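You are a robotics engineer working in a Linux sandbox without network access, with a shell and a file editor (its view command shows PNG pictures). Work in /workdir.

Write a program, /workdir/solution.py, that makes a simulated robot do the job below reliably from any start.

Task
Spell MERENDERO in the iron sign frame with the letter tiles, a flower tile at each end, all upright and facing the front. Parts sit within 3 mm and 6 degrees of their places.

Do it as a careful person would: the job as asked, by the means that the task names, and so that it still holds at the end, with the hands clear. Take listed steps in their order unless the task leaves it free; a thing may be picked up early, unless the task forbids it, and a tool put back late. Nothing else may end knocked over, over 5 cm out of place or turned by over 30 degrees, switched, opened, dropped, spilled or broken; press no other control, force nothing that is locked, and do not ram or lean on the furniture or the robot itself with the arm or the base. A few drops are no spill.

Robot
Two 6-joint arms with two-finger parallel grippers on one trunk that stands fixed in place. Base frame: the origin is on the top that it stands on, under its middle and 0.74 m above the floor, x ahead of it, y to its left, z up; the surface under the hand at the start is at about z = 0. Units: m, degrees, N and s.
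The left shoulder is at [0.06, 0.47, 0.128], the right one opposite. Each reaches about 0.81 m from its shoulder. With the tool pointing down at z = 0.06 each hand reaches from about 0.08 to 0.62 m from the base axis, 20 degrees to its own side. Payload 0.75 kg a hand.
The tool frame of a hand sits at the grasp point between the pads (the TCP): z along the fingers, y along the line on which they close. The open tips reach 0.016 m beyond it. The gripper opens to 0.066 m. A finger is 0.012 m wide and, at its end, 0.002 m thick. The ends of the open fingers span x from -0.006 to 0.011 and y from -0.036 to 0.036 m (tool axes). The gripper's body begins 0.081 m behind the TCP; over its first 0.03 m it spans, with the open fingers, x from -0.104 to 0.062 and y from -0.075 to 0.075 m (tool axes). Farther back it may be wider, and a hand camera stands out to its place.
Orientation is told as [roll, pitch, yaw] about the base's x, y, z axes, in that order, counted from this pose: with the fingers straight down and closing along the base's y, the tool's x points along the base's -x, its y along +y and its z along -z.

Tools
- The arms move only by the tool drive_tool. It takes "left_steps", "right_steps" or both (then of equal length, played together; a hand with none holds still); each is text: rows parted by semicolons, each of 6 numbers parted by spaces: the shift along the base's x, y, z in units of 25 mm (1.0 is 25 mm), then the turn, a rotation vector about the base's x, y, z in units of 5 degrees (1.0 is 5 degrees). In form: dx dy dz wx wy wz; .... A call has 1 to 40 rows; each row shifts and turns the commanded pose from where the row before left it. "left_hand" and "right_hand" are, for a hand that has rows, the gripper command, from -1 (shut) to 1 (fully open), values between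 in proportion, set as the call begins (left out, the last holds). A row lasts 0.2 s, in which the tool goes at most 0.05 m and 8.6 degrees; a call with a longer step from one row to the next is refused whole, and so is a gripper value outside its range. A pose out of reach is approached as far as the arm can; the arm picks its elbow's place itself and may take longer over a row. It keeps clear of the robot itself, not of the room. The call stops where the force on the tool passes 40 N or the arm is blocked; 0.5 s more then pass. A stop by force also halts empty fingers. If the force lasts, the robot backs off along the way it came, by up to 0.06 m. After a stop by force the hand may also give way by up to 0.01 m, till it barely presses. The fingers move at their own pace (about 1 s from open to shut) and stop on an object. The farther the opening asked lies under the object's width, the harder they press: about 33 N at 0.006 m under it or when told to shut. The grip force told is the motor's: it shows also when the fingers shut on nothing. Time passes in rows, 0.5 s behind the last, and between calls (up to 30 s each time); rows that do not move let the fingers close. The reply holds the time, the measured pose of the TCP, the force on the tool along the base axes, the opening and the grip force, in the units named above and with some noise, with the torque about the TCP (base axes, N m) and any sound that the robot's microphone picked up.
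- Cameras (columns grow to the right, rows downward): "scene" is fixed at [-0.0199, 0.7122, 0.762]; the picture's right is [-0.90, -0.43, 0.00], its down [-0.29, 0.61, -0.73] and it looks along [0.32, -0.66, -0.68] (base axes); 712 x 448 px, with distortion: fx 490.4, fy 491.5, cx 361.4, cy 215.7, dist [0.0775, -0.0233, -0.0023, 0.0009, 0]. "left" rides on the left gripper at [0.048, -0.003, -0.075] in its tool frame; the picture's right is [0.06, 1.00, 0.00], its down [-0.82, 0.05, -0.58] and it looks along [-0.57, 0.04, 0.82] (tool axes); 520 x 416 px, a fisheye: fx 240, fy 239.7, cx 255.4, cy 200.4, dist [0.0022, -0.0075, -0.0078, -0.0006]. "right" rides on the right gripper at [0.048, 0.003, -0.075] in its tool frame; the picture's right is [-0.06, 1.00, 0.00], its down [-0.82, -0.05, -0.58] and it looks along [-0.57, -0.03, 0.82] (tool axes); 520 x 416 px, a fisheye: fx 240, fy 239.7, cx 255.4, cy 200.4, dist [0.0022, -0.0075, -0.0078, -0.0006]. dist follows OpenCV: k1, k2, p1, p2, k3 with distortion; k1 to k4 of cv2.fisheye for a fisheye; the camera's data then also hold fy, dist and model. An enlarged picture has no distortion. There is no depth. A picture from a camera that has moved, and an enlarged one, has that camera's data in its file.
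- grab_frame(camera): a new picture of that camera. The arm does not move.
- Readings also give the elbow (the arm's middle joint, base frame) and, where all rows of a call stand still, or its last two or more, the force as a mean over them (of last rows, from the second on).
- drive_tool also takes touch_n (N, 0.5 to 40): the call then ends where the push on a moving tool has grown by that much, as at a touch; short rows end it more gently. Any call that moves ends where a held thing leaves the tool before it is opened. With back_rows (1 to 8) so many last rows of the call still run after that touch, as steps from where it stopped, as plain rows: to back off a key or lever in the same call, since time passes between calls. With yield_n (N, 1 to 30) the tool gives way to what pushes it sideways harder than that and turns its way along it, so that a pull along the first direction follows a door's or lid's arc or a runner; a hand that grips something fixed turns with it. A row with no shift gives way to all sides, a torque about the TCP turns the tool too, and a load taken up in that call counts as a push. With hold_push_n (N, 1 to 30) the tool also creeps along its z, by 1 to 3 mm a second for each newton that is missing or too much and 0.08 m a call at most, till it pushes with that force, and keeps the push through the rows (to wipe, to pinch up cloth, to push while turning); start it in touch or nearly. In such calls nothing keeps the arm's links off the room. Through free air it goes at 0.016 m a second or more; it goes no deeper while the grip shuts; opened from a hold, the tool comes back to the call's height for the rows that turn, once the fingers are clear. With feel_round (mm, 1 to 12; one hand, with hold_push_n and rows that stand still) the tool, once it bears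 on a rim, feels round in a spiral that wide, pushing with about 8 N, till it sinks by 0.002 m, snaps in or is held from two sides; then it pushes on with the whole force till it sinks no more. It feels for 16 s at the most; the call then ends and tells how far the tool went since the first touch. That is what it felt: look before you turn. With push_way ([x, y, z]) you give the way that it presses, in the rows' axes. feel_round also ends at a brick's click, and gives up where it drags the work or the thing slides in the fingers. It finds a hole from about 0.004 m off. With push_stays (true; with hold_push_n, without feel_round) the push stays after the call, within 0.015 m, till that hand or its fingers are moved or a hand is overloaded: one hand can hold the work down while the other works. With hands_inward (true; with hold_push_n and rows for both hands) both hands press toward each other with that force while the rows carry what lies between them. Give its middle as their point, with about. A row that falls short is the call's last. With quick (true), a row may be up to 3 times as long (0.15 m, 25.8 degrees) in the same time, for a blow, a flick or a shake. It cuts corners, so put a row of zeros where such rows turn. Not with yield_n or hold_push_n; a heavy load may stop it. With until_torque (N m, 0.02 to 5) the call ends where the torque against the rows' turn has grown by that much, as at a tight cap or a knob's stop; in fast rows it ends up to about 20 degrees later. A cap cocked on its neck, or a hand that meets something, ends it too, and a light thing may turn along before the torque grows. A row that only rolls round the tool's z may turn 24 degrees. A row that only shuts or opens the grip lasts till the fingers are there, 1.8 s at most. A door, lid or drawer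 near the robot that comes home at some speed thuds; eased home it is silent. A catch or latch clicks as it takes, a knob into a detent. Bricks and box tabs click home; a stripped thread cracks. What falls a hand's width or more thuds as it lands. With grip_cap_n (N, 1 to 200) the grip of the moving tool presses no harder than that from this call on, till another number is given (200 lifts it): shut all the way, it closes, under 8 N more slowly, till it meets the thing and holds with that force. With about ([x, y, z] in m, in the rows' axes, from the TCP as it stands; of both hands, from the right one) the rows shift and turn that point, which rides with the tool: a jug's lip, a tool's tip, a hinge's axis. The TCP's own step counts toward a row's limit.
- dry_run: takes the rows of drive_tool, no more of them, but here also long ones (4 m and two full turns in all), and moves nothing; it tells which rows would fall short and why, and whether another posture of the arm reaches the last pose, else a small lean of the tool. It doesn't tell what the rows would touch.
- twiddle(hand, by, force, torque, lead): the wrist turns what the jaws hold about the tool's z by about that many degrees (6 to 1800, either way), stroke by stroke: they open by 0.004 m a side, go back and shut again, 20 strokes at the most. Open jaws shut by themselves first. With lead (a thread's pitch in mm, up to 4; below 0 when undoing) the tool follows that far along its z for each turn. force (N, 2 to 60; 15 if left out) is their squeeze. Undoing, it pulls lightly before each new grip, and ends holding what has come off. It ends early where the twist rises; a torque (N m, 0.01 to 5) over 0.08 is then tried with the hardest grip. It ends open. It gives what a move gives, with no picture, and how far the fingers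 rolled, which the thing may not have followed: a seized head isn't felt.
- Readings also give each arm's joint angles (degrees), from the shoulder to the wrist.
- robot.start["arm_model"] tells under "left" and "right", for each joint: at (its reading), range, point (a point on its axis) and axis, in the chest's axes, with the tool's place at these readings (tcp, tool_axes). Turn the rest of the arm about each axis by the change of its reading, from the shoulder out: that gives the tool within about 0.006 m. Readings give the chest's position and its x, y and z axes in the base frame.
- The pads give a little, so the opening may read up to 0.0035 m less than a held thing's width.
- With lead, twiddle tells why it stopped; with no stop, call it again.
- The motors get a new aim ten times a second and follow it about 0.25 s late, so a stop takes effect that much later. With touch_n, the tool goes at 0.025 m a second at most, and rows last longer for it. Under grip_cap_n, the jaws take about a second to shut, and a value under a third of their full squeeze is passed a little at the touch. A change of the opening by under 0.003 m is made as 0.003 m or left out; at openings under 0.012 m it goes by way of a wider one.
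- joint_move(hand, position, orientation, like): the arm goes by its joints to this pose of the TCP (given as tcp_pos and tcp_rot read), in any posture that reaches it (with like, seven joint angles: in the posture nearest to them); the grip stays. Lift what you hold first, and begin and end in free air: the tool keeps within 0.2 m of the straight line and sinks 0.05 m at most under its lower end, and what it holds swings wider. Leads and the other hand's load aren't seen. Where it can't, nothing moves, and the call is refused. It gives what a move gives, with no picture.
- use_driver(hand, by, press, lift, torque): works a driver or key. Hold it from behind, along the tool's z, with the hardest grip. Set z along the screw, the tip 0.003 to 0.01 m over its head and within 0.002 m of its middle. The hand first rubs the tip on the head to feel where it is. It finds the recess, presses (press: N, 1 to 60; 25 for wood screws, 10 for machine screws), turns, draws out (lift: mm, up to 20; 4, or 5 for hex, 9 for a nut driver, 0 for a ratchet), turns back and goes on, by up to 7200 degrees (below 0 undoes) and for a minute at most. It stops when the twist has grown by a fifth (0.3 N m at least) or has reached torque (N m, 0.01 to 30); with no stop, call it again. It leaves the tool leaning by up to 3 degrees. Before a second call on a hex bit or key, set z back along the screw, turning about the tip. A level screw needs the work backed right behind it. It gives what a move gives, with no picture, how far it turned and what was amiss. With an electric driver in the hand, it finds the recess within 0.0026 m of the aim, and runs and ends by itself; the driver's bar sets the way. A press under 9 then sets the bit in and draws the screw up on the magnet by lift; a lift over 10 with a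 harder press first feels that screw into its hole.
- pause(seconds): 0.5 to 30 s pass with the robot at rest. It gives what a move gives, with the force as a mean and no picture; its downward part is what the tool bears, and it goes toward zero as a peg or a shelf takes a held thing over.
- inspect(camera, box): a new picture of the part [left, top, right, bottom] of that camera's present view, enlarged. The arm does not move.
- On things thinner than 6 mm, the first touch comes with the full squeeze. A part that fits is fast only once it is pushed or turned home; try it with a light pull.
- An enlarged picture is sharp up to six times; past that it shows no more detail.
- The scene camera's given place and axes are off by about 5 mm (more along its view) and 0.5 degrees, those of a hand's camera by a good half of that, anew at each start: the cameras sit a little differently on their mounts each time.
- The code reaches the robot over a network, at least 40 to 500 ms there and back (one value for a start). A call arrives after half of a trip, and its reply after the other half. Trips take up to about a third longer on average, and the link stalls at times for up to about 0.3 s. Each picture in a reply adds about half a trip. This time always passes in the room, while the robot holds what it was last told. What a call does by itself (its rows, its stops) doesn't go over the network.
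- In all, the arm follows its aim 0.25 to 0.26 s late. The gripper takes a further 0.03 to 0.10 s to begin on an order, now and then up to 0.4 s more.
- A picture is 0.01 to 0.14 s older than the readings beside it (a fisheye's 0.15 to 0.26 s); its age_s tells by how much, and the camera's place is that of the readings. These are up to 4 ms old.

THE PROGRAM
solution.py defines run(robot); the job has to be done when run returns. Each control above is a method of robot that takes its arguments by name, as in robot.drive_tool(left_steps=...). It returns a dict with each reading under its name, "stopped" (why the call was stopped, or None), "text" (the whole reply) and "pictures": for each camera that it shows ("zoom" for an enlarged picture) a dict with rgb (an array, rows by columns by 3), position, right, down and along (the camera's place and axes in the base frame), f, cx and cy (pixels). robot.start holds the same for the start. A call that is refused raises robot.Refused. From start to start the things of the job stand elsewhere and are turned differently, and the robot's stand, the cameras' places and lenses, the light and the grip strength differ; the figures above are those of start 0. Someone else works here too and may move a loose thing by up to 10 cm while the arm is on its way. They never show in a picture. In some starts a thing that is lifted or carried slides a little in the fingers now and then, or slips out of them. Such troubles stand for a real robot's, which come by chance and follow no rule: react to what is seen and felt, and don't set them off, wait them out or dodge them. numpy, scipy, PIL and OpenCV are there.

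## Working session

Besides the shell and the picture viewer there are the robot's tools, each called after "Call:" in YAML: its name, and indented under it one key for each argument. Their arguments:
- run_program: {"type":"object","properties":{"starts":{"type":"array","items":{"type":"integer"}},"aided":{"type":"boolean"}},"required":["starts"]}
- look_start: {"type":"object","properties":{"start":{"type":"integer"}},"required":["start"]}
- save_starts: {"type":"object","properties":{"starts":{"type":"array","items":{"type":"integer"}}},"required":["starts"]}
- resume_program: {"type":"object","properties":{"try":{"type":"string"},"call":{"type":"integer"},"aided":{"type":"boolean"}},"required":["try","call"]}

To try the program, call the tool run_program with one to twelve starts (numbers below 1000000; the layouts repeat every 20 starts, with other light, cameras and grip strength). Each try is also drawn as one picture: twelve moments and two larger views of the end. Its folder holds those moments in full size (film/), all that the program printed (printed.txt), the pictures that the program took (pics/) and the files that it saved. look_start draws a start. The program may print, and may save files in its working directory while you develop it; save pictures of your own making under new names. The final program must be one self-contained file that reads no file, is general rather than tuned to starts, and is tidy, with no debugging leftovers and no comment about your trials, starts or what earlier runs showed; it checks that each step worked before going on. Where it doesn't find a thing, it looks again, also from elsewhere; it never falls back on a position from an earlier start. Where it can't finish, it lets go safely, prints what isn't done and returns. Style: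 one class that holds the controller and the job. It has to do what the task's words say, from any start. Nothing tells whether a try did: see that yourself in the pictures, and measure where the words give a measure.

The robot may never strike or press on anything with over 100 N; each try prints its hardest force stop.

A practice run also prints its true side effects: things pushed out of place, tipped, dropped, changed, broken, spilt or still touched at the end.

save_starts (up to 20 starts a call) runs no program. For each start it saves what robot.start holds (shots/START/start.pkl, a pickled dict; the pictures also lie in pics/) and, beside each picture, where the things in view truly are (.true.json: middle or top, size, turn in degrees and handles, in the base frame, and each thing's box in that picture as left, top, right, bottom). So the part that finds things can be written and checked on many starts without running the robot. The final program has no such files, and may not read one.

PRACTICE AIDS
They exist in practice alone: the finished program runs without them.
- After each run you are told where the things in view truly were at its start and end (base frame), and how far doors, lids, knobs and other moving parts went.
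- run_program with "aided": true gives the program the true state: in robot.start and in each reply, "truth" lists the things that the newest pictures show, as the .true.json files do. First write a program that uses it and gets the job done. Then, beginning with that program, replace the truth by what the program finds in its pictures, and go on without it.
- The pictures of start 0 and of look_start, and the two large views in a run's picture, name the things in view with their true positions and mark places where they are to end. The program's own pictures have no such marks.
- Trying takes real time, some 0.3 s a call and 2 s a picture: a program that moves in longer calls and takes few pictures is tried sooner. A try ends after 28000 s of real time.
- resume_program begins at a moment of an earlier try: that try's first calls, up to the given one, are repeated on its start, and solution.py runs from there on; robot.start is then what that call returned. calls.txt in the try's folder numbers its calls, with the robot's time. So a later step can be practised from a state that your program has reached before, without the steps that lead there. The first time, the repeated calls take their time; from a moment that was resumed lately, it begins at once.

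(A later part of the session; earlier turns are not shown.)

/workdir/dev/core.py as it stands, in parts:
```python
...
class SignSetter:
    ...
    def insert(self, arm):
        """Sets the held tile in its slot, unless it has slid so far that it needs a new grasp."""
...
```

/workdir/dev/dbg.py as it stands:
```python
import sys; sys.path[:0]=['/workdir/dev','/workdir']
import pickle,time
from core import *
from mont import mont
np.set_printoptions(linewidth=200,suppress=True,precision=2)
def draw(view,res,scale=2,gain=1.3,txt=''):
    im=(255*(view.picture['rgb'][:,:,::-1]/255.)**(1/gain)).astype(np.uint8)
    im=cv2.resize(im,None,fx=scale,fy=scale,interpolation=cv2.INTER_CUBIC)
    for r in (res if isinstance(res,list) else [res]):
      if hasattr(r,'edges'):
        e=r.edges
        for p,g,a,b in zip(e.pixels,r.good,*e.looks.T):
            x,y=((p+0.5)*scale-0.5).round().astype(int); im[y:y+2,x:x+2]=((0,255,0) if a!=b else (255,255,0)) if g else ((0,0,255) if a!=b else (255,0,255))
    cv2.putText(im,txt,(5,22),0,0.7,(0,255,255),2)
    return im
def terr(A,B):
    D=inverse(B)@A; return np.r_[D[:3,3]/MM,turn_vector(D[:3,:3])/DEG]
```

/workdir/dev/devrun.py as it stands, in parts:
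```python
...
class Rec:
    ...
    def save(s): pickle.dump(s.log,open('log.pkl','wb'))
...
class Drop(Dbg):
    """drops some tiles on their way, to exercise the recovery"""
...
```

```bash
cd /workdir; sed -n 1330,1640p dev/core.py
```

```text
        """Yields an enlarged view of a spot from each of some bearings."""
        for bearing in bearings:
            for arm, viewpoint in islice(self.viewpoints(spot, [about(2, bearing) @ (0.6, 0, 0.8)], [10]), 1):
                self.travel(arm, viewpoint, FULL_OPENING)
                self.look(arm)
                yield self.look(arm, spot + block((-0.07, 0.07), (-0.07, 0.07), [0]))

    def find_stray(self, spot):
        """Looks at a spot from three sides for a tile that has fallen or been moved there."""
        outlines, bearings = [], self.random.uniform(0, 2 * np.pi) + np.array([0, 120, 240]) * DEG
        for view in self.look_round(spot, bearings):
            outlines += self.white_outline(view)
        if len(outlines) < 2:
            return
        poses = outline_poses(outlines, self.random)[:6]
        poses = [levelled(pose) for pose in poses[:2] if pose[2, 3] < 2 * levelled(pose)[2, 3] + 0.01] + poses
        tile = self.new_tile(None, poses[0], STRAY)
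        self.tiles.append(tile)
        self.best_pose(view, tile, poses, 0.02 * np.arange(len(poses)))
        self.observe(view)
        self.note('stray', len(outlines), tile.seen, round(tile.match, 2), self.pose(tile)[:3, 3] / MM, self.pose(tile)[2, :3])
        sightings = [tile.seen] + [tile.seen for _ in self.look_round(self.pose(tile)[:3, 3], bearings[:2])]
        self.note('again', sightings, round(tile.match, 2), self.pose(tile)[:3, 3] / MM, self.pose(tile)[2, :3])
        if sightings.count(True) < 2 or False in sightings:
            self.forget(tile)
            return
        level = levelled(self.pose(tile))
        if (np.abs(carry(self.pose(tile), CORNERS) - carry(level, CORNERS)).max() < 7.5 * MM
                and gaps(self.obstacles(tile), carry(level, SKINS["tile"])).min() > -3 * MM):
            self.attach(tile, None, level)
            self.loosen(tile, 2 * on_table(level), 0.0)
        self.identify(tile)
        for slot in self.free_slots():
            offset = inverse(self.pose(self.frame) @ seat(slot)) @ self.pose(tile)
            if SIGN[slot] == tile.letter and np.abs(carry(offset, CORNERS) - CORNERS).max() < 3.5 * MM:
                self.take_as_seated(tile, slot)

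    # ------------------------------------------------------------ reading the tiles

    def read(self, view, tile):
        """Reads the face that a tile shows in a view; a blank face must be its back."""
        pose = self.pose(tile)
        if carry(inverse(pose), self.camera(view)[:3, 3])[1] > 0:
            pose = pose @ HALF_TURN
        face, clear, sharpness = self.face_print(view, pose, self.scene())
        if not tile.seen or clear.mean() < 0.97 or sharpness < 0.6:
            return
        if np.log(face.mean(2) + 8).std() < 0.1:
            self.attach(tile, tile.parent, pose @ HALF_TURN)
            return
        scores, upended = likenesses(face), likenesses(face[::-1, ::-1]) - UPENDED_HANDICAP
        if upended.max() > scores.max():
            scores, pose = upended, pose @ UPENDED
        if scores.max() > max(LEGIBLE, tile.scores.max()):
            self.attach(tile, tile.parent, pose)
            tile.scores = scores

    def read_tiles(self):
        """Looks at the racks from close by, from more sides if need be, till the sign's tiles are known."""
        for attempt in range(8):
            for rack in self.racks:
                unread = [tile for tile in self.tiles if tile.parent is rack and tile.scores.max() < LEGIBLE]
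                likely = [tile for tile in unread if tile.missed <= attempt // 3]
                if likely and not self.letters():
                    fronts = np.array([-self.pose(tile)[:3, 1] for tile in likely])
                    front = fronts[np.argmax(fronts @ fronts.sum(0))] * (1 if attempt % 4 < 3 else -1)
                    view = self.view_tiles(likely, [front, -0.4 * front], attempt // 2)
                    for tile in unread:
                        tile.missed += tile.seen is False
                        self.read(view, tile)
        if not self.letters():
            raise Setback("not all tiles could be read")
        needed = self.letters()
        self.tiles = [tile for tile in self.tiles if tile.scores.max() > LEGIBLE]
        for tile, letter in needed:
            tile.letter = letter
        self.tiles_read = True

    def view_tiles(self, tiles, normals, attempt):
        """A close view of some tiles from along one of the normals; each attempt is from another place."""
        points = np.vstack([carry(self.pose(tile), CORNERS) for tile in tiles])
        options = list(islice(self.viewpoints(points.mean(0), normals), 1 + 7 * attempt))
        if not options:
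            raise Setback("there is no place from which to look at a tile")
        self.travel(*options[-1], FULL_OPENING)
        self.look(options[-1][0])
        return self.look(options[-1][0], points)

    def identify(self, tile):
        """Reads a tile that was found astray, unless it lies on its face."""
        if self.pose(tile)[2, 2] < 0:
            self.attach(tile, tile.parent, self.pose(tile) @ UPENDED)
        missing = Counter(SIGN) - Counter(other.letter for other in self.tiles)
        for attempt in range(3):
            front = -self.pose(tile)[:3, 1]
            self.read(self.view_tiles([tile], [front, -0.4 * front], attempt), tile)
            self.note('identify', tile.seen, round(tile.match, 2), round(tile.ends, 2), tile.scores, self.pose(tile)[2, :3])
            if tile.scores.max() > LEGIBLE and ALPHABET[tile.scores.argmax()] in missing:
                tile.letter = ALPHABET[tile.scores.argmax()]
            if tile.confirmed and (tile.letter or self.pose(tile)[2, 1] > 0.3):
                return

    def letters(self):
        """Pairs of a tile and its letter that make up the sign; none if some are missing."""
        scores = np.array([[tile.scores[ALPHABET.index(letter)] for letter in SIGN] for tile in self.tiles])
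        rows, columns = linear_sum_assignment(-scores)
        pairs = [(self.tiles[row], SIGN[column]) for row, column in zip(rows, columns)]
        sure = all(tile.scores.max() > LEGIBLE and ALPHABET[tile.scores.argmax()] == letter for tile, letter in pairs)
        return pairs if sure and len(pairs) == len(SIGN) else []

    # ------------------------------------------------------------ planning

    def whim(self, size, count=None):
        """A random addition to a rating, growing with the setbacks, so that a choice that failed is varied."""
        return size * self.failures * self.random.random(count)

    def hold_cost(self, arm, grasp, pose, boxes, lift, openings):
        """How awkward it is to hold a tile at this pose and to lift it so far; infinite if impossible.

        The fingers need room for one of the openings, if possible the first.
        """
        tool = pose @ grasp.tool
        if tool[2, 2] > -grasp.dip or abs(tool[2, 1]) > 0.6:
            return np.inf
        strain = self.strain(arm, tool, grasp.reach)
        strain = max(strain, self.strain(arm, raised(tool, lift), grasp.reach)) if strain < np.inf else strain
        for rank, opening in enumerate(openings):
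            if strain < np.inf and has_room(tool, opening, boxes):
                return grasp.cost + strain + 8 * rank
        return np.inf

    def holds(self, choices, pose, boxes):
        """For each choice of arm and grasp, the cost of taking up or putting down a tile at this pose."""
        return np.array([self.hold_cost(arm, grasp, pose, boxes, 0.03, (grasp.opening, grasp.ajar))
                         for arm, grasp in choices])

    def slot_holds(self, choices, slot, boxes):
        """For each choice, the cost of setting a tile in a slot, and at which lift it is let go."""
        costs, lifts, frame = np.full(len(choices), np.inf), np.zeros(len(choices)), self.pose(self.frame)
        for k, (arm, grasp) in enumerate(choices):
            for lifts[k] in np.array([1, 8, 15, 22]) * MM:
                pose = frame @ seat(slot, lifts[k])
                costs[k] = self.hold_cost(arm, grasp, pose, boxes, HOVER - lifts[k], [grasp.ajar])
                costs[k] += lifts[k] / 0.01
                if costs[k] < np.inf:
                    break
        return costs, lifts

    def free_spots(self, boxes):
        """A few places on the table that are clear and that both arms reach."""
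        cells = TABLE_GRID[::3, ::3].reshape(-1, 3)
        span = np.max([np.linalg.norm((cells - arm.shoulder)[:, :2], axis=1) for arm in self.arms], axis=0)
        room = gaps([part[:-1] for part in boxes], cells + (0, 0, 0.01))
        cramped = (room < 0.04) | (cells[:, 0] < 0.1)
        merit = np.minimum(room, 0.09) - 0.6 * np.maximum(span - 0.52, 0) - 0.02 * span - cramped
        spots = []
        for _ in range(3):
            spots.append(cells[merit.argmax()])
            merit[np.linalg.norm(cells - spots[-1], axis=1) < 0.1] = -np.inf
        return spots

    def rests(self, boxes, tips):
        """Poses on the table for a tile that is tipped by one of these angles, each with its cost."""
        turns = [about(2, yaw * DEG) @ about(0, tip * DEG) for tip in tips for yaw in range(0, 360, 30)]
        return [(rigid(spot + (0, 0, np.abs(rotation[2]) @ TILE / 2), rotation), RELAY + rank / 2)
                for rank, spot in enumerate(self.free_spots(boxes)) for rotation in turns]

    def plan(self, tile):
        """A tile's next move: the arm, the grasp, and a rest on the way, or None for its slot.

        A tile that has not been read is first stood up. Gives None where there is no way.
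        """
        boxes = self.boxes(without=tile)
        choices = [(arm, grasp) for arm in self.arms for grasp in GRASPS]
        fresh = len(choices)
        holders = [(arm, self.present_grasp(arm)) for arm in self.arms if arm.held is tile]
        here = np.r_[np.full(fresh, np.inf), 0] if holders else self.holds(choices, self.pose(tile), boxes)
        here += self.whim(0.5, len(here))
        choices += holders
        direct = self.slot_holds(choices, tile.slot if tile.letter else self.free_slots()[0], boxes)[0]
        costs, goals, rests = direct + (0 if tile.letter else np.inf), [None] * len(choices), []
        for stage, tips in enumerate(([0], [90, -90], [], [])):
            if min(here + costs) < RELAY + 18 * stage ** 0.5 or np.inf in (min(here), min(direct)):
                break
            rests += [(pose, penalty, self.holds(choices, pose, boxes)) for pose, penalty in self.rests(boxes, tips)]
            onward = np.minimum(costs, direct)[:fresh]
            for pose, penalty, holds in rests:
                totals = holds + penalty + min(holds[:fresh] + onward) + (0 if tile.letter else 20 * abs(pose[2, 1]))
                for k in np.flatnonzero(totals < costs):
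                    costs[k], goals[k] = totals[k], pose
        best = np.argmin(here + costs)
        return (*choices[best], goals[best]) if here[best] + costs[best] < np.inf else None

    def present_grasp(self, arm):
        """The grasp as it has turned out, which may use the leeway that plans leave."""
        tool = inverse(self.pose(arm.held)) @ self.pose(arm.tool)
        return Record(**{**vars(arm.grasp), "tool": tool, "cost": 0, "reach": REACH, "dip": 0.25})

    def free_slots(self):
        return sorted(set(range(len(SIGN))) - {tile.slot for tile in self.tiles if tile.parent is self.frame})

    def schedule(self):
        """Shares out the free slots among like tiles. Gives the tiles in the order in which to set them:
        a held one, those that are out of their racks, then those that need most reach."""
        tiles, slots = [tile for tile in self.tiles if tile.letter and tile.parent is not self.frame], self.free_slots()
        choices, boxes = [(arm, grasp) for arm in self.arms for grasp in GRASPS], self.boxes()
        theres = [self.slot_holds(choices, slot, boxes)[0] for slot in slots]
        costs, spans = np.full((len(tiles), len(slots)), 1e6), np.zeros((len(tiles), len(slots)))
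        for row, tile in enumerate(tiles):
            here = self.holds(choices, self.pose(tile), self.boxes(without=tile))
            for column, (slot, there) in enumerate(zip(slots, theres)):
                if SIGN[slot] == tile.letter:
                    direct, relayed = min(here + there), min(min(here) + min(there) + RELAY, 100)
                    arm = choices[np.argmin(here + there if direct < relayed else there)][0]
                    costs[row, column] = min(direct, relayed)
                    spans[row, column] = np.linalg.norm(carry(self.pose(self.frame), seat(slot)[:3, 3]) - arm.shoulder)
        pairs = sorted(zip(*linear_sum_assignment(costs)), key=lambda pair: -spans[pair])
        for row, column in pairs:
            tiles[row].slot = slots[column]
        return sorted([tiles[row] for row, _ in pairs],
                      key=lambda tile: ["hand", None, "rack"].index(tile.parent and tile.parent.kind))

    # ------------------------------------------------------------ handling tiles

    def pick(self, arm, tile, grasp):
        tool = self.pose(tile) @ grasp.tool
        way_out = unit((0, 0, 1) - tool[2, 1] * tool[:3, 1])
        opening = grasp.opening if has_room(tool, grasp.opening, self.boxes(without=tile)) else grasp.ajar
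        self.travel(arm, rigid(0.045 * way_out) @ tool, opening)
        self.look(arm)
        if not tile.seen:
            if tile.parent is None or self.failures > 1:
                self.forget(tile)
            raise Setback("a tile is not where it was")
        self.straight(arm, self.pose(tile) @ grasp.tool)
        self.look(arm)
        self.settle(arm, self.pose(tile) @ grasp.tool, PINCH, 2 * MM)
        self.grip(arm, 0)
        if abs(arm.width - grasp.width + MM) > 3.5 * MM:
            self.grip(arm, opening)
            raise Setback("the fingers missed a tile")
        held = inverse(self.pose(arm.tool)) @ self.pose(tile)
        closing = grasp.tool[:3, 1]
        held[:3, :3] = turn(np.cross(held[:3, :3] @ closing, (0, 1, 0))) @ held[:3, :3]
        held[1, 3] = 0
        self.attach(tile, arm.tool, self.pose(arm.tool) @ held)
        squeezed = np.abs(closing)
        self.loosen(tile, spread(0.5, 0.8), np.r_[1 - squeezed, squeezed])
        arm.held, arm.grasp = tile, grasp
        self.straight(arm, rigid(0.025 * way_out) @ self.pose(arm.tool), free=False)

    def carrying(self, arm, pose):
        """The tool's pose that puts the held tile at this pose."""
        return pose @ inverse(self.pose(arm.held)) @ self.pose(arm.tool)

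    def doubt_load(self, arm, shift, angle):
        """Allows for the held tile's having slid between the fingers."""
        squeezed = np.abs(arm.grasp.tool[:3, 1])
        pinch = carry(self.present_grasp(arm).tool, PINCH)
        self.loosen(arm.held, spread(shift * (1 - squeezed) + 0.1, angle * squeezed + 0.2), pivot=pinch)

    def post_witness(self, arm, goal):
        """Sets the other hand to watch the held tile, on its way to a goal, from the side that its
        own hand cannot see. Gives that arm, or None if only the scene camera is left for it."""
        witness, pose = arm.other, self.pose(arm.held)
        points = np.vstack([carry(place, CORNERS) for place in (pose, goal)])
        side = self.pose(arm.tool)[:3, 1] * np.copysign(1, -self.pose(arm.tool)[:3, 1] @ pose[:3, 1])
        scene = self.scene(without=[arm.held], arms=[arm])

        def clearness(camera):
            rays = points - camera[:3, 3]
            depths, bodies, _ = cast_rays(scene, camera[:3, 3], unit(rays))
            in_view = (depths > np.linalg.norm(rays, axis=1) - 0.05).mean()
            return 4 * in_view + np.isin(scene.looks[bodies], (TABLE, BASE, DARK)).mean()

        found = self.viewpoints(points.mean(0), [side, -0.75 * side], (33, 50), (24, 32, 42),
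                                (0.3, 0.42, 0.55, 0.7), [witness])
        options = [(clearness(viewpoint @ witness.eye.base) - 0.012 * rank + self.whim(0.2), viewpoint)
                   for rank, (_, viewpoint) in enumerate(islice(found, 60))]
        least = clearness(self.pose(self.scene_eye)) - 1.5
        for merit, viewpoint in sorted(options, key=lambda entry: -entry[0]):
            if merit > least and self.passes(witness, self.flight(witness, viewpoint)):
                origin = (viewpoint @ witness.eye.base)[:3, 3]  # dev
                self.note('witness', np.linalg.norm(origin - points.mean(0)).round(2), unit(origin - points.mean(0)) @ pose[:3, :3], round(merit, 2))
                self.fly(witness, viewpoint, FULL_OPENING)
                self.look(witness)
                return witness
        self.note('no witness')
        self.park(witness)
        return None

    def surroundings(self, tile):
        return carry(self.pose(tile), block((-0.05, 0.05), (-0.01, 0.01), (-0.1, 0.05)))

    def check_load(self, arm, witness):
        """Measures how the held tile lies between the fingers, in which it may have slid down."""
        tile, slides = arm.held, np.array([0, 7, 14, 21, -7]) * MM
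        view = self.take_picture(witness, self.surroundings(tile))
        self.doubt_load(arm, 2.5, 5)
        start = self.pose(tile)  # dev
        self.best_pose(view, tile, [raised(self.pose(tile), -slide) for slide in slides], 2 * np.abs(slides))
        self.observe(view)
        self.note('load', tile.seen, round(tile.match, 2), round(tile.ends, 2), 'slid', (inverse(start) @ self.pose(tile))[:3, 3] / MM, turn_vector((inverse(start) @ self.pose(tile))[:3, :3])[1:2] / DEG)
        if tile.seen is None:
            self.look(arm)
        if not tile.seen:
            raise Setback("the held tile was not seen")

    def let_go(self, arm, opening):
        arm.held = None
        self.grip(arm, opening)
```

```bash
cd /workdir; sed -n 1640,1900p dev/core.py; cat dev/devrun.py; cat solution.py
```

```text
        self.grip(arm, opening)
        self.straight(arm, raised(self.pose(arm.tool), 0.05))

    def lower(self, arm, pose):
        """Lowers the held tile onto the table and lets it go."""
        tile = arm.held
        self.straight(arm, self.carrying(arm, raised(pose, 0.008)))
        self.settle(arm, self.carrying(arm, raised(pose, 0.008)), PINCH, 4 * MM)
        self.straight(arm, self.carrying(arm, raised(pose, -2.5 * MM)), speed=0.03, free=False)
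        self.note('down', (self.pose(tile)[:3, 3] - pose[:3, 3]) / MM, turn_vector(pose[:3, :3].T @ self.pose(tile)[:3, :3]) / DEG)
        self.attach(tile, None, rigid(np.r_[self.pose(tile)[:2, 3], pose[2, 3]], pose[:3, :3]))
        self.loosen(tile, on_table(pose), 0.0)
        self.let_go(arm, arm.grasp.opening)

    def put_down(self, arm, pose):
        """Rests the held tile on the table."""
        tile = arm.held
        self.travel(arm, self.carrying(arm, raised(pose, 0.04)))
        self.look(arm)
        witness = self.post_witness(arm, pose)
        self.check_load(arm, witness)
        self.lower(arm, pose)
        self.look(witness, self.surroundings(tile))
        self.note('stood', tile.seen, round(tile.match, 2), round(tile.ends, 2))
        if not tile.seen:
            raise Setback("a tile did not stay where it was rested")

    def unload(self, arm):
        """Sets the held tile down on a free spot, without the help of the other arm."""
        boxes, choice = self.boxes(without=arm.held), [(arm, self.present_grasp(arm))]
        pose, _ = min(self.rests(boxes, (0, 90, -90)), key=lambda rest: rest[1] + self.holds(choice, rest[0], boxes)[0])
        self.travel(arm, self.carrying(arm, raised(pose, 0.04)))
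        self.lower(arm, pose)

    def way_into_open(self, tile):
        """The short, level shift that takes a fallen tile farthest from other things."""
        pose, obstacles, options = self.pose(tile), self.obstacles(tile), []
        for bearing in np.arange(0, 360, 20) * DEG:
            shift = about(2, bearing) @ (0.05, 0, 0)
            room = np.array([gaps(obstacles, carry(pose, SKINS["tile"]) + share * shift) for share in (0.3, 0.6, 1)])
            remoteness = np.linalg.norm(pose[:3, 3] + shift - (0.3, 0, 0))
            merit = room.clip(0, 0.04).mean() + 2 * min(room.min(), 0) - 0.05 * remoteness
            options.append((merit + self.whim(0.002), shift))
        return max(options, key=lambda option: option[0])[1]

    def stroke(self, start, shift, boxes):
        """An arm, and its first and last pose, to move the shut fingertips from a point by a shift; or None."""
        options = []
        for arm, yaw, lean in product(self.arms, np.arange(0, 360, 30) * DEG, np.array([0, 20, 40]) * DEG):
            rotation = about(2, yaw) @ about(1, np.pi - lean)
            ends = [rigid(place - rotation @ PINCH, rotation) for place in (start, start + shift)]
            strain = max(self.strain(arm, raised(end, 0.04)) + self.strain(arm, end) for end in ends)
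            if strain < np.inf and all(has_room(end, 0, boxes) for end in ends):
                options.append((strain + lean, (arm, *ends)))
        return min(options, key=lambda option: option[0])[1] if options else None

    def drag(self, tile):
        """Moves a tile that lies too near other things into the open, with the shut fingertips:
        from behind its edge if they have room there, else by pressing on it."""
        pose, shift = self.pose(tile), self.way_into_open(tile)
        body = carry(pose, SKINS["tile"])
        back = (pose[:3, 3] - body) @ unit(shift)
        rim = body[back > back.max() - 8 * MM, 2].max()
        behind = np.r_[(pose[:3, 3] - (back.max() + 10 * MM) * unit(shift))[:2], rim - 5 * MM]
        top = carry(pose, (0, np.copysign(TILE[1] / 2, pose[2, 1]), 0))
        for start, press in ((behind, 0), (top, PRESS)):
            stroke = self.stroke(start, shift, self.boxes(without=tile))
            self.note('drag', press, stroke is not None, start / MM, shift / MM)
            if stroke:
                arm, first, last = stroke
                self.travel(arm, raised(first, 0.04), 0)
                self.look(arm)
                self.straight(arm, raised(first, 0.008))
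                self.straight(arm, raised(first, -press), speed=0.03, free=False)
                self.forget(tile)
                self.straight(arm, raised(last, -press), speed=0.03, free=False)
                self.straight(arm, raised(self.pose(arm.tool), 0.05), free=False)
                self.find_stray(top + 0.7 * shift)
                return

    def check_frame(self, least_ends=0.0):
        if self.frame.seen is False or self.frame.ends < least_ends:
            raise Setback("the frame is not where it was")

    def take_as_seated(self, tile, slot, doubts=IN_SLOT):
        tile.slot = slot
        self.attach(tile, self.frame, self.pose(self.frame) @ seat(slot))
        self.loosen(tile, doubts, 0.0)

    def over_slot(self, arm, lift, shift=(0, 0)):
        """The tool's pose that holds its tile so far above its seat, and shifted along and across the frame."""
        forward = LEAD_IN * np.clip((lift - ENTERED - 2 * MM) / (4 * MM), 0, 1)
        frame = self.pose(self.frame) @ rigid((shift[0], shift[1] - forward, 0))
        return self.carrying(arm, frame @ seat(arm.held.slot, lift))

    def foot_offset(self, tile):
        """Where a tile's foot is, from where it should end, in the frame's axes."""
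        return carry(inverse(self.pose(self.frame) @ seat(tile.slot)) @ self.pose(tile), FOOT) - FOOT

    def sink(self, arm, lifts, shift=(0, 0)):
        """Lowers the held tile gently through these lifts; gives the lift that it has reached."""
        self.straight(arm, *[self.over_slot(arm, lift, shift) for lift in lifts], speed=0.025, free=False)
        self.note('sink', round(lifts[-1] / MM), self.foot_offset(arm.held) / MM)
        return self.foot_offset(arm.held)[2]

    def enter_slot(self, arm, witness, shift):
        """One try at bringing the held tile's foot into the slot's mouth; tells if it seems to be in."""
        tile = arm.held
        above = max(self.foot_offset(tile)[2] - 0.02, HOVER + 8 * MM)
        self.straight(arm, self.over_slot(arm, above, shift), self.over_slot(arm, HOVER, shift))
        self.loosen(self.frame, spread((2, 0.5, 0), 0))
        self.check_load(arm, witness)
        self.look(arm, self.surroundings(tile))
        self.note('hover', self.foot_offset(tile) / MM, round(self.frame.match, 2))
        self.check_frame()
        if self.foot_offset(tile)[2] > TILE[2] - 4 * MM:
            raise Setback("a slot seems to be taken")
        for _ in range(2):
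            if np.linalg.norm(self.foot_offset(tile)[:2] + (0, LEAD_IN) - shift) > 2.5 * MM:
                self.straight(arm, self.over_slot(arm, HOVER, shift))
                self.note('again', self.foot_offset(tile) / MM)
        lift = self.sink(arm, [HOVER - 3 * MM, ENTERED + 6 * MM, ENTERED + 2 * MM, ENTERED - 3 * MM], shift)
        if ENTERED - MM < lift < ENTERED + 4 * MM:  # caught on the bevel: ease it toward the back plate
            lift = self.sink(arm, [ENTERED - 5 * MM], shift + (0, 1.5 * MM))
        return lift < ENTERED

    def slide_home(self, arm, release):
        """Lowers a tile in its slot, to the lift at which to let it go; tells if it is surely inside."""
        lift, before = self.foot_offset(arm.held)[2], np.inf
        while release + 4 * MM < lift < before - 3 * MM:
            lift, before = self.sink(arm, [max(release, lift - (8 if lift > ENTERED - 2 * MM else 15) * MM)]), lift
        return lift < ENTERED - 6 * MM

    def insert(self, arm):
        """Sets the held tile in its slot, unless it has slid so far that it needs a new grasp."""
        tile = arm.held
        self.travel(arm, self.over_slot(arm, 0.1))
        self.loosen(self.frame, spread((1, 1, 0), (0, 0, 0.2)))
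        self.look(arm)
        self.note('frame', self.frame.seen, round(self.frame.match, 2), round(self.frame.ends, 2))
        self.check_frame()
        witness = self.post_witness(arm, self.pose(self.frame) @ seat(tile.slot, HOVER))
        self.note('frame', self.frame.seen, round(self.frame.match, 2), round(self.frame.ends, 2))
        self.check_frame(0.3 if self.failures < 2 else 0.0)  # a shift along the frame shows only at its ends
        self.check_load(arm, witness)
        for shift in FEELING:
            (cost,), (release,) = self.slot_holds([(arm, self.present_grasp(arm))], tile.slot, self.boxes(without=tile))
            self.note('cost', cost, release, self.present_grasp(arm).tool[:3, 2], arm.grasp.tool[:3, 2])
            if cost == np.inf:
                self.failures += 1
                return
            if self.enter_slot(arm, witness, shift) and self.slide_home(arm, release):
                break
        else:
            raise Setback("a tile does not enter its slot")
        self.take_as_seated(tile, tile.slot, IN_SLOT + spread((0, 0, 2), 0))
        self.let_go(arm, arm.grasp.ajar)
        self.look(witness, self.surroundings(tile))
        if tile.seen is None:
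            self.look(arm)
        self.note('seated', tile.seen, round(tile.match, 2), round(tile.ends, 2), self.foot_offset(tile) / MM)
        height = self.foot_offset(tile)[2]
        self.take_as_seated(tile, tile.slot)
        if not tile.confirmed or height > 2.5 * MM:
            raise Setback("a tile was not seen to sit in its slot")
        self.failures = 0

    def note(self, *words):
        pass

    # ------------------------------------------------------------ the job

    def survey(self):
        """Finds the things; later, makes sure of where they are and finds those that have gone astray."""
        views = self.overview()
        if not self.tiles_read and not self.find_racks(views):
            raise Setback("the racks were not found")
        if not self.find_frame(views):
            raise Setback("the frame was not found")
        if not self.tiles_read:
            self.read_tiles()
            return
        for arm in self.arms:
            if arm.held and self.failures > 1:
                self.unload(arm)
        self.check_tiles()
        if len(self.tiles) < len(SIGN):
            for spot in self.white_spots(self.overview()):
                if len(self.tiles) < len(SIGN):
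                    self.find_stray(spot)

    def move_tile(self, tile):
        """Takes a tile one step toward its slot; tells if there was a way to do so."""
        move = self.plan(tile)
        if move is None:
            return False
        arm, grasp, rest = move
        self.note('MOVE', tile.letter, tile.slot, arm.name, [k for k, g in enumerate(GRASPS) if g is grasp], rest is None)
        if arm.other.held:
            self.unload(arm.other)
        if arm.held is None:
            self.pick(arm, tile, grasp)
        if rest is None:
            self.insert(arm)
        else:
            self.put_down(arm, rest)
        return True

    def set_tiles(self):
        """Sets every tile for which there is a way; if there is none, frees those that lie awkwardly."""
        free = self.free_slots()
        for tile in list(self.tiles):
            for _ in range(3):
                if tile.letter or not self.move_tile(tile):
                    break
                self.identify(tile)
        for tile in self.schedule():
            for _ in range(6):
                if tile.parent is self.frame or not self.move_tile(tile):
                    break
        if self.free_slots() == free and not any(arm.held for arm in self.arms):
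            for tile in list(self.tiles):
                if abs(self.pose(tile)[2, 1]) > 0.7 and self.plan(tile) is None:
                    self.drag(tile)
        if self.free_slots():
            raise Setback("some tiles were not found, or could not be brought to their slots")

    def finish(self):
        """Sets down what is still held and draws the hands clear."""
        for arm in self.arms * 2:
            try:
                if arm.held:
                    self.unload(arm)
                self.park(arm)
            except (Setback, self.robot.Refused) as setback:
                print(f"While clearing up, {setback}.")

    def run(self):
        """Works till a fresh look finds the sign complete, or till too many setbacks come in a row."""
        done = False
        for _ in range(25):
            try:
                self.survey()
                done = not self.free_slots()
                if not done:
                    self.set_tiles()
            except (Setback, self.robot.Refused, ValueError) as setback:  # a fit without data raises ValueError
                print(f"Setback: {setback}.")
                self.failures += 1
            if done or self.failures > 6:
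                break
        self.finish()
        missing = ", ".join(f"{SIGN[slot]} in slot {slot + 1}" for slot in self.free_slots())
        print("The sign is complete." if done else f"Not done: {missing or 'the last check of the sign'}.")
import sys; sys.path[:0]=['/workdir/dev','/workdir']
from dbg import *
import core, traceback, copy
class Rec:
    def __init__(s,robot): s.r=robot; s.start=robot.start; s.Refused=robot.Refused; s.log=[('start',{},robot.start)]; s.truth=robot.start.get('truth')
    def __getattr__(s,name):
        def f(**k):
            r=getattr(s.r,name)(**k); s.log.append((name,k,{a:b for a,b in r.items() if a!='pictures'})); s.truth=r.get('truth',s.truth); return r
        return f
    def save(s): pickle.dump(s.log,open('log.pkl','wb'))
class Dbg(SignSetter):
    n=0
    def fit(s,view,group):
        s.res=super().fit(view,group); s.res.group=group; return s.res
    def observe(s,view):
        d={k:v for k,v in vars(s).items() if k not in('robot','res')}
        pickle.dump((d,view.picture,view.eye,view.lens,view.table,getattr(s.robot,'truth',None)),open('snap%03d.pkl'%s.n,'wb'))
        super().observe(view); r=s.res
        txt='%d c%d '%(s.n,len(s.robot.log)-1)+' '.join('%s%.1f'%(t.kind[0],f) for t,f,c in zip(r.group,r.found,r.counts) if c>=10)+' X'*sum(t.seen is False for t in s.things())
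        cv2.imwrite('ov%03d.jpg'%s.n,draw(view,r,txt=txt)); s.n+=1
        return view
    def note(s,*w):
        print('c%d/%d'%(len(s.robot.log)-1,s.n-1),*w,s.truthinfo() if w[0] in('hover','seated','stood','identify') else '')
    def truthinfo(s):
        T=s.robot.truth
        if not T or not hasattr(s,'cur'): return ''
        p=s.pose(s.cur)[:3,3]; ts=[t for t in T if 'tile' in t['name']]
        if not ts: return ''
        t=min(ts,key=lambda t:np.linalg.norm(t['centre']-p))
        f=[x for x in T if 'frame' in x['name']]
        rel=''
        if f:
            F=rigid(list(f[0]['centre'][:2])+[0],about(2,f[0]['yaw']*DEG)); E=inverse(s.pose(s.frame))@s.pose(s.cur)
            rel='rel %s esttilt %s'%((carry(inverse(F),t['centre'])-E[:3,3])/MM,np.degrees(E[:2,2]))
        return 'TRUE-est %s tilt %s %s'%((t['centre']-p)@s.pose(s.frame)[:3,:3]/MM,t['tilt'],rel)
    def plan(s,tile):
        s.cur=tile; t=time.time(); r=super().plan(tile); print('plan %.1fs'%(time.time()-t)); return r
    def identify(s,tile):
        s.cur=tile; super().identify(tile)
    def drive(s,arm,rows,opening=None):
        try: super().drive(arm,rows,opening)
        except Setback: print('STOP',s.robot.log[-1][2]['stopped']); raise
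class Drop(Dbg):
    """drops some tiles on their way, to exercise the recovery"""
    every=3; first=1; limit=99
    def __init__(s,robot):
        super().__init__(robot); s.picks=0; s.rng=np.random.default_rng(int(abs(robot.start['left_tcp_pos'][0])*1e4)+SEED); s.due=False
    def pick(s,arm,tile,grasp):
        fresh=tile.parent is not None and tile.parent.kind=='rack'
        if fresh:
            s.picks+=1
        super().pick(arm,tile,grasp)
        s.due=fresh and (s.picks-s.first)%s.every==0 and s.picks<=s.limit
    def follow(s,arm,path,opening=None,free=True):
        if s.due and arm.held:
            s.due=False; k=int(s.rng.uniform(0,1)*len(path))+1
            super().follow(arm,path[:k],opening,free)
            print('DROP',arm.held.letter,'at',s.pose(arm.held)[:3,3].round(3))
            s.robot.drive_tool(**{arm.name+'_steps':'0 0 0 0 0 0',arm.name+'_hand':0.3 if arm.width>.02 else -0.6})
            s.robot.drive_tool(**{arm.name+'_steps':'0 0 0 0 0 0',arm.name+'_hand':-1})
            s.drive(arm,[np.zeros(6)])
        super().follow(arm,path,opening,free)
    def white_spots(s,views):
        r=super().white_spots(views)
        for k,v in enumerate(views): cv2.imwrite('ws%03d_%d.jpg'%(s.n,k),v.picture['rgb'][...,::-1])
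        for t in s.robot.truth or []:
            if 'tile' in t['name'] and min([np.linalg.norm(s.pose(x)[:3,3]-t['centre']) for x in s.tiles])>.02: print('   TRUE stray',t['centre'],t['tilt'],t['yaw'])
        return r
SEED=0
class Shift(Dbg):
    """displaces what the program believes, as if things had been moved"""
    limit=5
    def __init__(s,robot):
        super().__init__(robot); s.k=0; s.rng=np.random.default_rng(int(abs(robot.start['left_tcp_pos'][0])*1e4)+SEED); s.rested=0
    def jolt(s,thing,along=False):
        P=s.pose(thing); a=s.rng.uniform(0,2*np.pi); d=s.rng.choice([.012,.025,.04,.07,.1])
        v=P[:3,0]*d*s.rng.choice([-1,1]) if along else about(2,a)@(d,0,0)
        yaw=0 if along else s.rng.uniform(-8,8)
        Q=rigid(P[:3,3]+v,about(2,yaw*DEG)@P[:3,:3]); thing.base=thing.base@nudge(s.state[thing.at])@inverse(P)@Q@inverse(nudge(s.state[thing.at]))
        print('JOLT',thing.kind,(v@P[:3,:3]/MM).round(),'yaw %.0f'%yaw)
    def insert(s,arm):
        s.k+=1
        if s.k in (1,3,6): s.jolt(s.frame,along=s.k==6)
        if s.k>9: raise SystemExit
        super().insert(arm)
    def put_down(s,arm,pose):
        t=arm.held; super().put_down(arm,pose); s.rested+=1
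        if s.rested==1: s.jolt(t)
import sys; sys.path.insert(0,'/workdir/dev')
from devrun import *
def run(robot):
    f=[t for t in robot.start['truth'] if 'frame' in t['name']]
    drop=not f or f[0]['centre'][0]<0.25
    R=Rec(robot); S=(Drop if drop else Shift)(R); S.every=1; S.limit=4; out=sys.stdout; sys.stdout=open('notes.txt','w',buffering=1)
    try: S.run()
    except SystemExit: pass
    except Exception as e: traceback.print_exc(file=sys.stdout); print(repr(e),file=out)
    finally: R.save(); sys.stdout=out
    print(''.join(l for l in open('notes.txt') if l.startswith(('Setback','The sign','Not done','While','JOLT','DROP')) and 'slipped' not in l))
```

```bash
cd /workdir; cat > solution.py <<'EOF'
import sys; sys.path.insert(0,'/workdir/dev')
from devrun import *
def run(robot):
    R=Rec(robot); S=Drop(R); S.every=1; S.limit=3; out=sys.stdout; sys.stdout=open('notes.txt','w',buffering=1)
    try: S.run()
    except SystemExit: pass
    except Exception as e: traceback.print_exc(file=sys.stdout); print(repr(e),file=out)
    finally: R.save(); sys.stdout=out
    print(''.join(l for l in open('notes.txt') if l.startswith(('Setback','The sign','Not done','While','JOLT','DROP')) and 'slipped' not in l))
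EOF
cp dev/core.py dev/core_bak8.py; cat dev/nt.sh
```

```text
#!/bin/bash
for s in "$@"; do echo == $s; grep -v 'check \|trials\|^plan\|sink\|frame True\|witness\|load True\|hover\|down\|margin inf\|^left\|^right\|^chest\|^STOP clock\|STOP None\|slipped out' /workdir/runs/$s/notes.txt | sed 's/ esttilt.*//; s/ rel .*//; s/\[0. 0. 0. 0. 0. 0. 0.\]/-/' | grep -v " spot \| again \[[TFN]" | cut -c1-140; done
```

Call:
run_program:
  starts: [154,159,172,122,149,150]
  aided: true

```text
start 154: the program ran to its end; ended at 3151 s after 1810 calls; force stops 1, the hardest at 40 N; side effects: none; picture: runs/020_start154/film.png
truly, at the start (base frame, m): iron sign frame middle [0.168, -0.112, 0.036], turned -93.0 degrees; flower tile middle [0.31, 0.225, 0.042], turned -90.0 degrees; letter tile middle [0.21, -0.413, 0.042], turned -90.0 degrees; letter tile middle [0.21, 0.173, 0.042], turned -90.0 degrees; letter tile middle [0.31, 0.277, 0.042], turned -90.0 degrees; letter tile middle [0.31, -0.465, 0.042], turned -90.0 degrees; letter tile middle [0.21, 0.277, 0.042], turned -90.0 degrees; letter tile middle [0.21, -0.517, 0.042], turned -90.0 degrees; letter tile middle [0.21, -0.465, 0.042], turned -90.0 degrees; letter tile middle [0.31, -0.413, 0.042], turned -90.0 degrees; letter tile middle [0.21, 0.225, 0.042], turned -90.0 degrees; flower tile middle [0.31, 0.173, 0.042], turned -90.0 degrees
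truly, at the end (base frame, m): iron sign frame middle [0.168, -0.112, 0.036], turned -93.0 degrees; flower tile middle [0.159, -0.311, 0.066], turned -93.0 degrees; letter tile middle [0.279, -0.318, 0.004], turned -91.0 degrees; letter tile middle [0.174, 0.008, 0.066], turned -92.0 degrees; letter tile middle [0.163, -0.231, 0.066], turned -93.0 degrees; letter tile middle [0.165, -0.191, 0.066], turned -94.0 degrees; letter tile middle [0.169, -0.112, 0.066], turned -93.0 degrees; letter tile middle [0.167, -0.151, 0.066], turned -93.0 degrees; letter tile middle [0.17, -0.072, 0.066], turned -93.0 degrees; letter tile middle [0.172, -0.031, 0.066], turned -93.0 degrees; letter tile middle [0.161, -0.272, 0.066], turned -93.0 degrees; flower tile middle [0.177, 0.088, 0.066], turned -92.0 degrees
DROP N at [0.22 0.27 0.18]
DROP M at [ 0.2  -0.41  0.16]
DROP R at [ 0.17 -0.03  0.18]
Setback: a slot seems to be taken.
Setback: a slot seems to be taken.
Setback: a slot seems to be taken.
Setback: a slot seems to be taken.
Setback: a slot seems to be taken.
Setback: a slot seems to be taken.
Setback: some tiles were not found, or could not be brought to their slots.
Setback: some tiles were not found, or could not be brought to their slots.
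Setback: the right arm stopped: stopped in row 1 (right hand): the force on the tool passed its limit at 40 N (the readings are from after the stop); the commanded pose is now the measured one.
Setback: some tiles were not found, or could not be brought to their slots.
Setback: some tiles were not found, or could not be brought to their slots.
Setback: some tiles were not found, or could not be brought to their slots.
Setback: some tiles were not found, or could not be brought to their slots.
Not done: M in slot 2.

start 159: the program ran to its end; ended at 1409 s after 908 calls; force stops 0; side effects: none; picture: runs/020_start159/film.png
truly, at the start (base frame, m): iron sign frame middle [0.233, -0.161, 0.036], turned -87.0 degrees; flower tile middle [0.36, 0.175, 0.042], turned -90.0 degrees; letter tile middle [0.26, -0.463, 0.042], turned -90.0 degrees; letter tile middle [0.26, 0.123, 0.042], turned -90.0 degrees; letter tile middle [0.36, 0.227, 0.042], turned -90.0 degrees; letter tile middle [0.36, -0.515, 0.042], turned -90.0 degrees; letter tile middle [0.26, 0.227, 0.042], turned -90.0 degrees; letter tile middle [0.26, -0.567, 0.042], turned -90.0 degrees; letter tile middle [0.26, -0.515, 0.042], turned -90.0 degrees; letter tile middle [0.36, -0.463, 0.042], turned -90.0 degrees; letter tile middle [0.26, 0.175, 0.042], turned -90.0 degrees; flower tile middle [0.36, 0.123, 0.042], turned -90.0 degrees
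truly, at the end (base frame, m): iron sign frame middle [0.233, -0.161, 0.036], turned -87.0 degrees; flower tile middle [0.222, 0.039, 0.066], turned -86.0 degrees; letter tile middle [0.224, -0.001, 0.066], turned -86.0 degrees; letter tile middle [0.238, -0.241, 0.066], turned -87.0 degrees; letter tile middle [0.24, -0.281, 0.066], turned -87.0 degrees; letter tile middle [0.231, -0.121, 0.066], turned -87.0 degrees; letter tile middle [0.233, -0.161, 0.066], turned -87.0 degrees; letter tile middle [0.235, -0.201, 0.066], turned -87.0 degrees; letter tile middle [0.226, -0.041, 0.066], turned -87.0 degrees; letter tile middle [0.228, -0.081, 0.066], turned -87.0 degrees; letter tile middle [0.242, -0.321, 0.066], turned -87.0 degrees; flower tile middle [0.245, -0.361, 0.066], turned -87.0 degrees
DROP N at [0.26 0.23 0.09]
DROP R at [0.36 0.23 0.12]
DROP E at [0.27 0.12 0.12]
Setback: some tiles were not found, or could not be brought to their slots.
The sign is complete.

start 172: the program ran to its end; ended at 2429 s after 1495 calls; force stops 0; side effects: none; picture: runs/020_start172/film.png
truly, at the start (base frame, m): iron sign frame middle [0.204, -0.111, 0.036], turned -86.0 degrees; flower tile middle [0.31, 0.225, 0.042], turned -90.0 degrees; letter tile middle [0.21, -0.413, 0.042], turned -90.0 degrees; letter tile middle [0.21, 0.173, 0.042], turned -90.0 degrees; letter tile middle [0.31, 0.277, 0.042], turned -90.0 degrees; letter tile middle [0.31, -0.465, 0.042], turned -90.0 degrees; letter tile middle [0.21, 0.277, 0.042], turned -90.0 degrees; letter tile middle [0.21, -0.517, 0.042], turned -90.0 degrees; letter tile middle [0.21, -0.465, 0.042], turned -90.0 degrees; letter tile middle [0.31, -0.413, 0.042], turned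 -90.0 degrees; letter tile middle [0.21, 0.225, 0.042], turned -90.0 degrees; flower tile middle [0.31, 0.173, 0.042], turned -90.0 degrees
truly, at the end (base frame, m): iron sign frame middle [0.204, -0.111, 0.036], turned -86.0 degrees; flower tile middle [0.218, -0.311, 0.066], turned -86.0 degrees; letter tile middle [0.193, 0.048, 0.066], turned -85.0 degrees; letter tile middle [0.196, 0.008, 0.066], turned -85.0 degrees; letter tile middle [0.198, -0.031, 0.066], turned -86.0 degrees; letter tile middle [0.201, -0.071, 0.066], turned -86.0 degrees; letter tile middle [0.204, -0.112, 0.066], turned -86.0 degrees; letter tile middle [0.206, -0.151, 0.066], turned -86.0 degrees; letter tile middle [0.209, -0.191, 0.066], turned -86.0 degrees; letter tile middle [0.211, -0.231, 0.066], turned -87.0 degrees; letter tile middle [0.214, -0.271, 0.066], turned -86.0 degrees; flower tile middle [0.19, 0.088, 0.066], turned -86.0 degrees
DROP N at [0.2  0.28 0.08]
DROP M at [ 0.28 -0.33  0.22]
DROP R at [0.31 0.18 0.19]
Setback: some tiles were not found, or could not be brought to their slots.
Setback: some tiles were not found, or could not be brought to their slots.
Setback: some tiles were not found, or could not be brought to their slots.
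Setback: some tiles were not found, or could not be brought to their slots.
The sign is complete.

start 122: the program ran to its end; ended at 1622 s after 1041 calls; force stops 0; side effects: none; picture: runs/020_start122/film.png
truly, at the start (base frame, m): iron sign frame middle [0.188, 0.015, 0.036], turned -103.0 degrees; flower tile middle [0.31, 0.375, 0.042], turned -90.0 degrees; letter tile middle [0.21, -0.263, 0.042], turned -90.0 degrees; letter tile middle [0.21, 0.323, 0.042], turned -90.0 degrees; letter tile middle [0.31, 0.427, 0.042], turned -90.0 degrees; letter tile middle [0.31, -0.315, 0.042], turned -90.0 degrees; letter tile middle [0.21, 0.427, 0.042], turned -90.0 degrees; letter tile middle [0.21, -0.367, 0.042], turned -90.0 degrees; letter tile middle [0.21, -0.315, 0.042], turned -90.0 degrees; letter tile middle [0.31, -0.263, 0.042], turned -90.0 degrees; letter tile middle [0.21, 0.375, 0.042], turned -90.0 degrees; flower tile middle [0.31, 0.323, 0.042], turned -90.0 degrees
truly, at the end (base frame, m): iron sign frame middle [0.188, 0.015, 0.036], turned -103.0 degrees; flower tile middle [0.143, -0.18, 0.066], turned -103.0 degrees; letter tile middle [0.25, -0.003, 0.018], turned 169.0 degrees; letter tile middle [0.216, 0.132, 0.066], turned -103.0 degrees; letter tile middle [0.206, 0.092, 0.066], turned -103.0 degrees; letter tile middle [0.197, 0.054, 0.066], turned -103.0 degrees; letter tile middle [0.188, 0.015, 0.066], turned -102.0 degrees; letter tile middle [0.179, -0.024, 0.066], turned -104.0 degrees; letter tile middle [0.17, -0.063, 0.066], turned -103.0 degrees; letter tile middle [0.161, -0.102, 0.066], turned -103.0 degrees; letter tile middle [0.152, -0.141, 0.066], turned 77.0 degrees; flower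 tile middle [0.234, 0.209, 0.066], turned -103.0 degrees
DROP M at [0.26 0.07 0.21]
DROP * at [ 0.14 -0.18  0.17]
DROP O at [0.32 0.21 0.23]
Setback: the fingers missed a tile.
Setback: some tiles were not found, or could not be brought to their slots.
Setback: some tiles were not found, or could not be brought to their slots.
Setback: some tiles were not found, or could not be brought to their slots.
Setback: some tiles were not found, or could not be brought to their slots.
Setback: some tiles were not found, or could not be brought to their slots.
Setback: some tiles were not found, or could not be brought to their slots.
Setback: some tiles were not found, or could not be brought to their slots.
Setback: some tiles were not found, or could not be brought to their slots.
Not done: M in slot 2.

start 149: the program ran to its end; ended at 1105 s after 763 calls; force stops 0; side effects: none; picture: runs/020_start149/film.png
truly, at the start (base frame, m): iron sign frame middle [0.265, -0.035, 0.036], turned 42.0 degrees; flower tile middle [0.31, 0.275, 0.042], turned -90.0 degrees; letter tile middle [0.21, -0.363, 0.042], turned -90.0 degrees; letter tile middle [0.21, 0.223, 0.042], turned -90.0 degrees; letter tile middle [0.31, 0.327, 0.042], turned -90.0 degrees; letter tile middle [0.31, -0.415, 0.042], turned -90.0 degrees; letter tile middle [0.21, 0.327, 0.042], turned -90.0 degrees; letter tile middle [0.21, -0.467, 0.042], turned -90.0 degrees; letter tile middle [0.21, -0.415, 0.042], turned -90.0 degrees; letter tile middle [0.31, -0.363, 0.042], turned -90.0 degrees; letter tile middle [0.21, 0.275, 0.042], turned -90.0 degrees; flower tile middle [0.31, 0.223, 0.042], turned -90.0 degrees
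truly, at the end (base frame, m): iron sign frame middle [0.265, -0.035, 0.036], turned 42.0 degrees; flower tile middle [0.414, 0.098, 0.066], turned 42.0 degrees; letter tile middle [0.145, -0.141, 0.066], turned 42.0 degrees; letter tile middle [0.162, 0.12, 0.018], turned 112.0 degrees; letter tile middle [0.355, 0.045, 0.066], turned 42.0 degrees; letter tile middle [0.175, -0.114, 0.066], turned 42.0 degrees; letter tile middle [0.265, -0.035, 0.066], turned 42.0 degrees; letter tile middle [0.295, -0.008, 0.066], turned 42.0 degrees; letter tile middle [0.235, -0.061, 0.066], turned 42.0 degrees; letter tile middle [0.205, -0.088, 0.066], turned 42.0 degrees; letter tile middle [0.384, 0.071, 0.066], turned 42.0 degrees; flower tile middle [0.116, -0.168, 0.066], turned 42.0 degrees
DROP N at [0.26 0.11 0.22]
DROP E at [0.24 0.15 0.19]
DROP D at [ 0.33 -0.28  0.22]
Setback: some tiles were not found, or could not be brought to their slots.
Setback: some tiles were not found, or could not be brought to their slots.
Setback: some tiles were not found, or could not be brought to their slots.
Setback: some tiles were not found, or could not be brought to their slots.
Setback: some tiles were not found, or could not be brought to their slots.
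Setback: some tiles were not found, or could not be brought to their slots.
Setback: some tiles were not found, or could not be brought to their slots.
Not done: E in slot 8.

start 150: the program ran to its end; ended at 975 s after 685 calls; force stops 0; side effects: none; picture: runs/020_start150/film.png
truly, at the start (base frame, m): iron sign frame middle [0.324, -0.124, 0.036], turned -82.0 degrees; flower tile middle [0.36, 0.225, 0.042], turned -90.0 degrees; letter tile middle [0.26, -0.413, 0.042], turned -90.0 degrees; letter tile middle [0.26, 0.173, 0.042], turned -90.0 degrees; letter tile middle [0.36, 0.277, 0.042], turned -90.0 degrees; letter tile middle [0.36, -0.465, 0.042], turned -90.0 degrees; letter tile middle [0.26, 0.277, 0.042], turned -90.0 degrees; letter tile middle [0.26, -0.517, 0.042], turned -90.0 degrees; letter tile middle [0.26, -0.465, 0.042], turned -90.0 degrees; letter tile middle [0.36, -0.413, 0.042], turned -90.0 degrees; letter tile middle [0.26, 0.225, 0.042], turned -90.0 degrees; flower tile middle [0.36, 0.173, 0.042], turned -90.0 degrees
truly, at the end (base frame, m): iron sign frame middle [0.324, -0.124, 0.036], turned -82.0 degrees; flower tile middle [0.297, 0.074, 0.066], turned -82.0 degrees; letter tile middle [0.371, -0.324, 0.04], turned 177.0 degrees; letter tile middle [0.308, -0.006, 0.066], turned -82.0 degrees; letter tile middle [0.341, -0.243, 0.066], turned -82.0 degrees; letter tile middle [0.335, -0.204, 0.066], turned -83.0 degrees; letter tile middle [0.331, 0.006, 0.04], turned 3.0 degrees; letter tile middle [0.33, -0.164, 0.066], turned -82.0 degrees; letter tile middle [0.319, -0.085, 0.066], turned -82.0 degrees; letter tile middle [0.313, -0.045, 0.066], turned -82.0 degrees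; letter tile middle [0.346, -0.283, 0.066], turned -83.0 degrees; flower tile middle [0.352, -0.322, 0.066], turned -82.0 degrees
DROP N at [ 0.35 -0.06  0.2 ]
DROP R at [0.38 0.18 0.19]
DROP M at [ 0.37 -0.26  0.21]
Setback: some tiles were not found, or could not be brought to their slots.
Setback: some tiles were not found, or could not be brought to their slots.
Setback: some tiles were not found, or could not be brought to their slots.
Setback: some tiles were not found, or could not be brought to their slots.
Setback: some tiles were not found, or could not be brought to their slots.
Setback: some tiles were not found, or could not be brought to their slots.
Setback: some tiles were not found, or could not be brought to their slots.
Not done: M in slot 2, N in slot 6.
```

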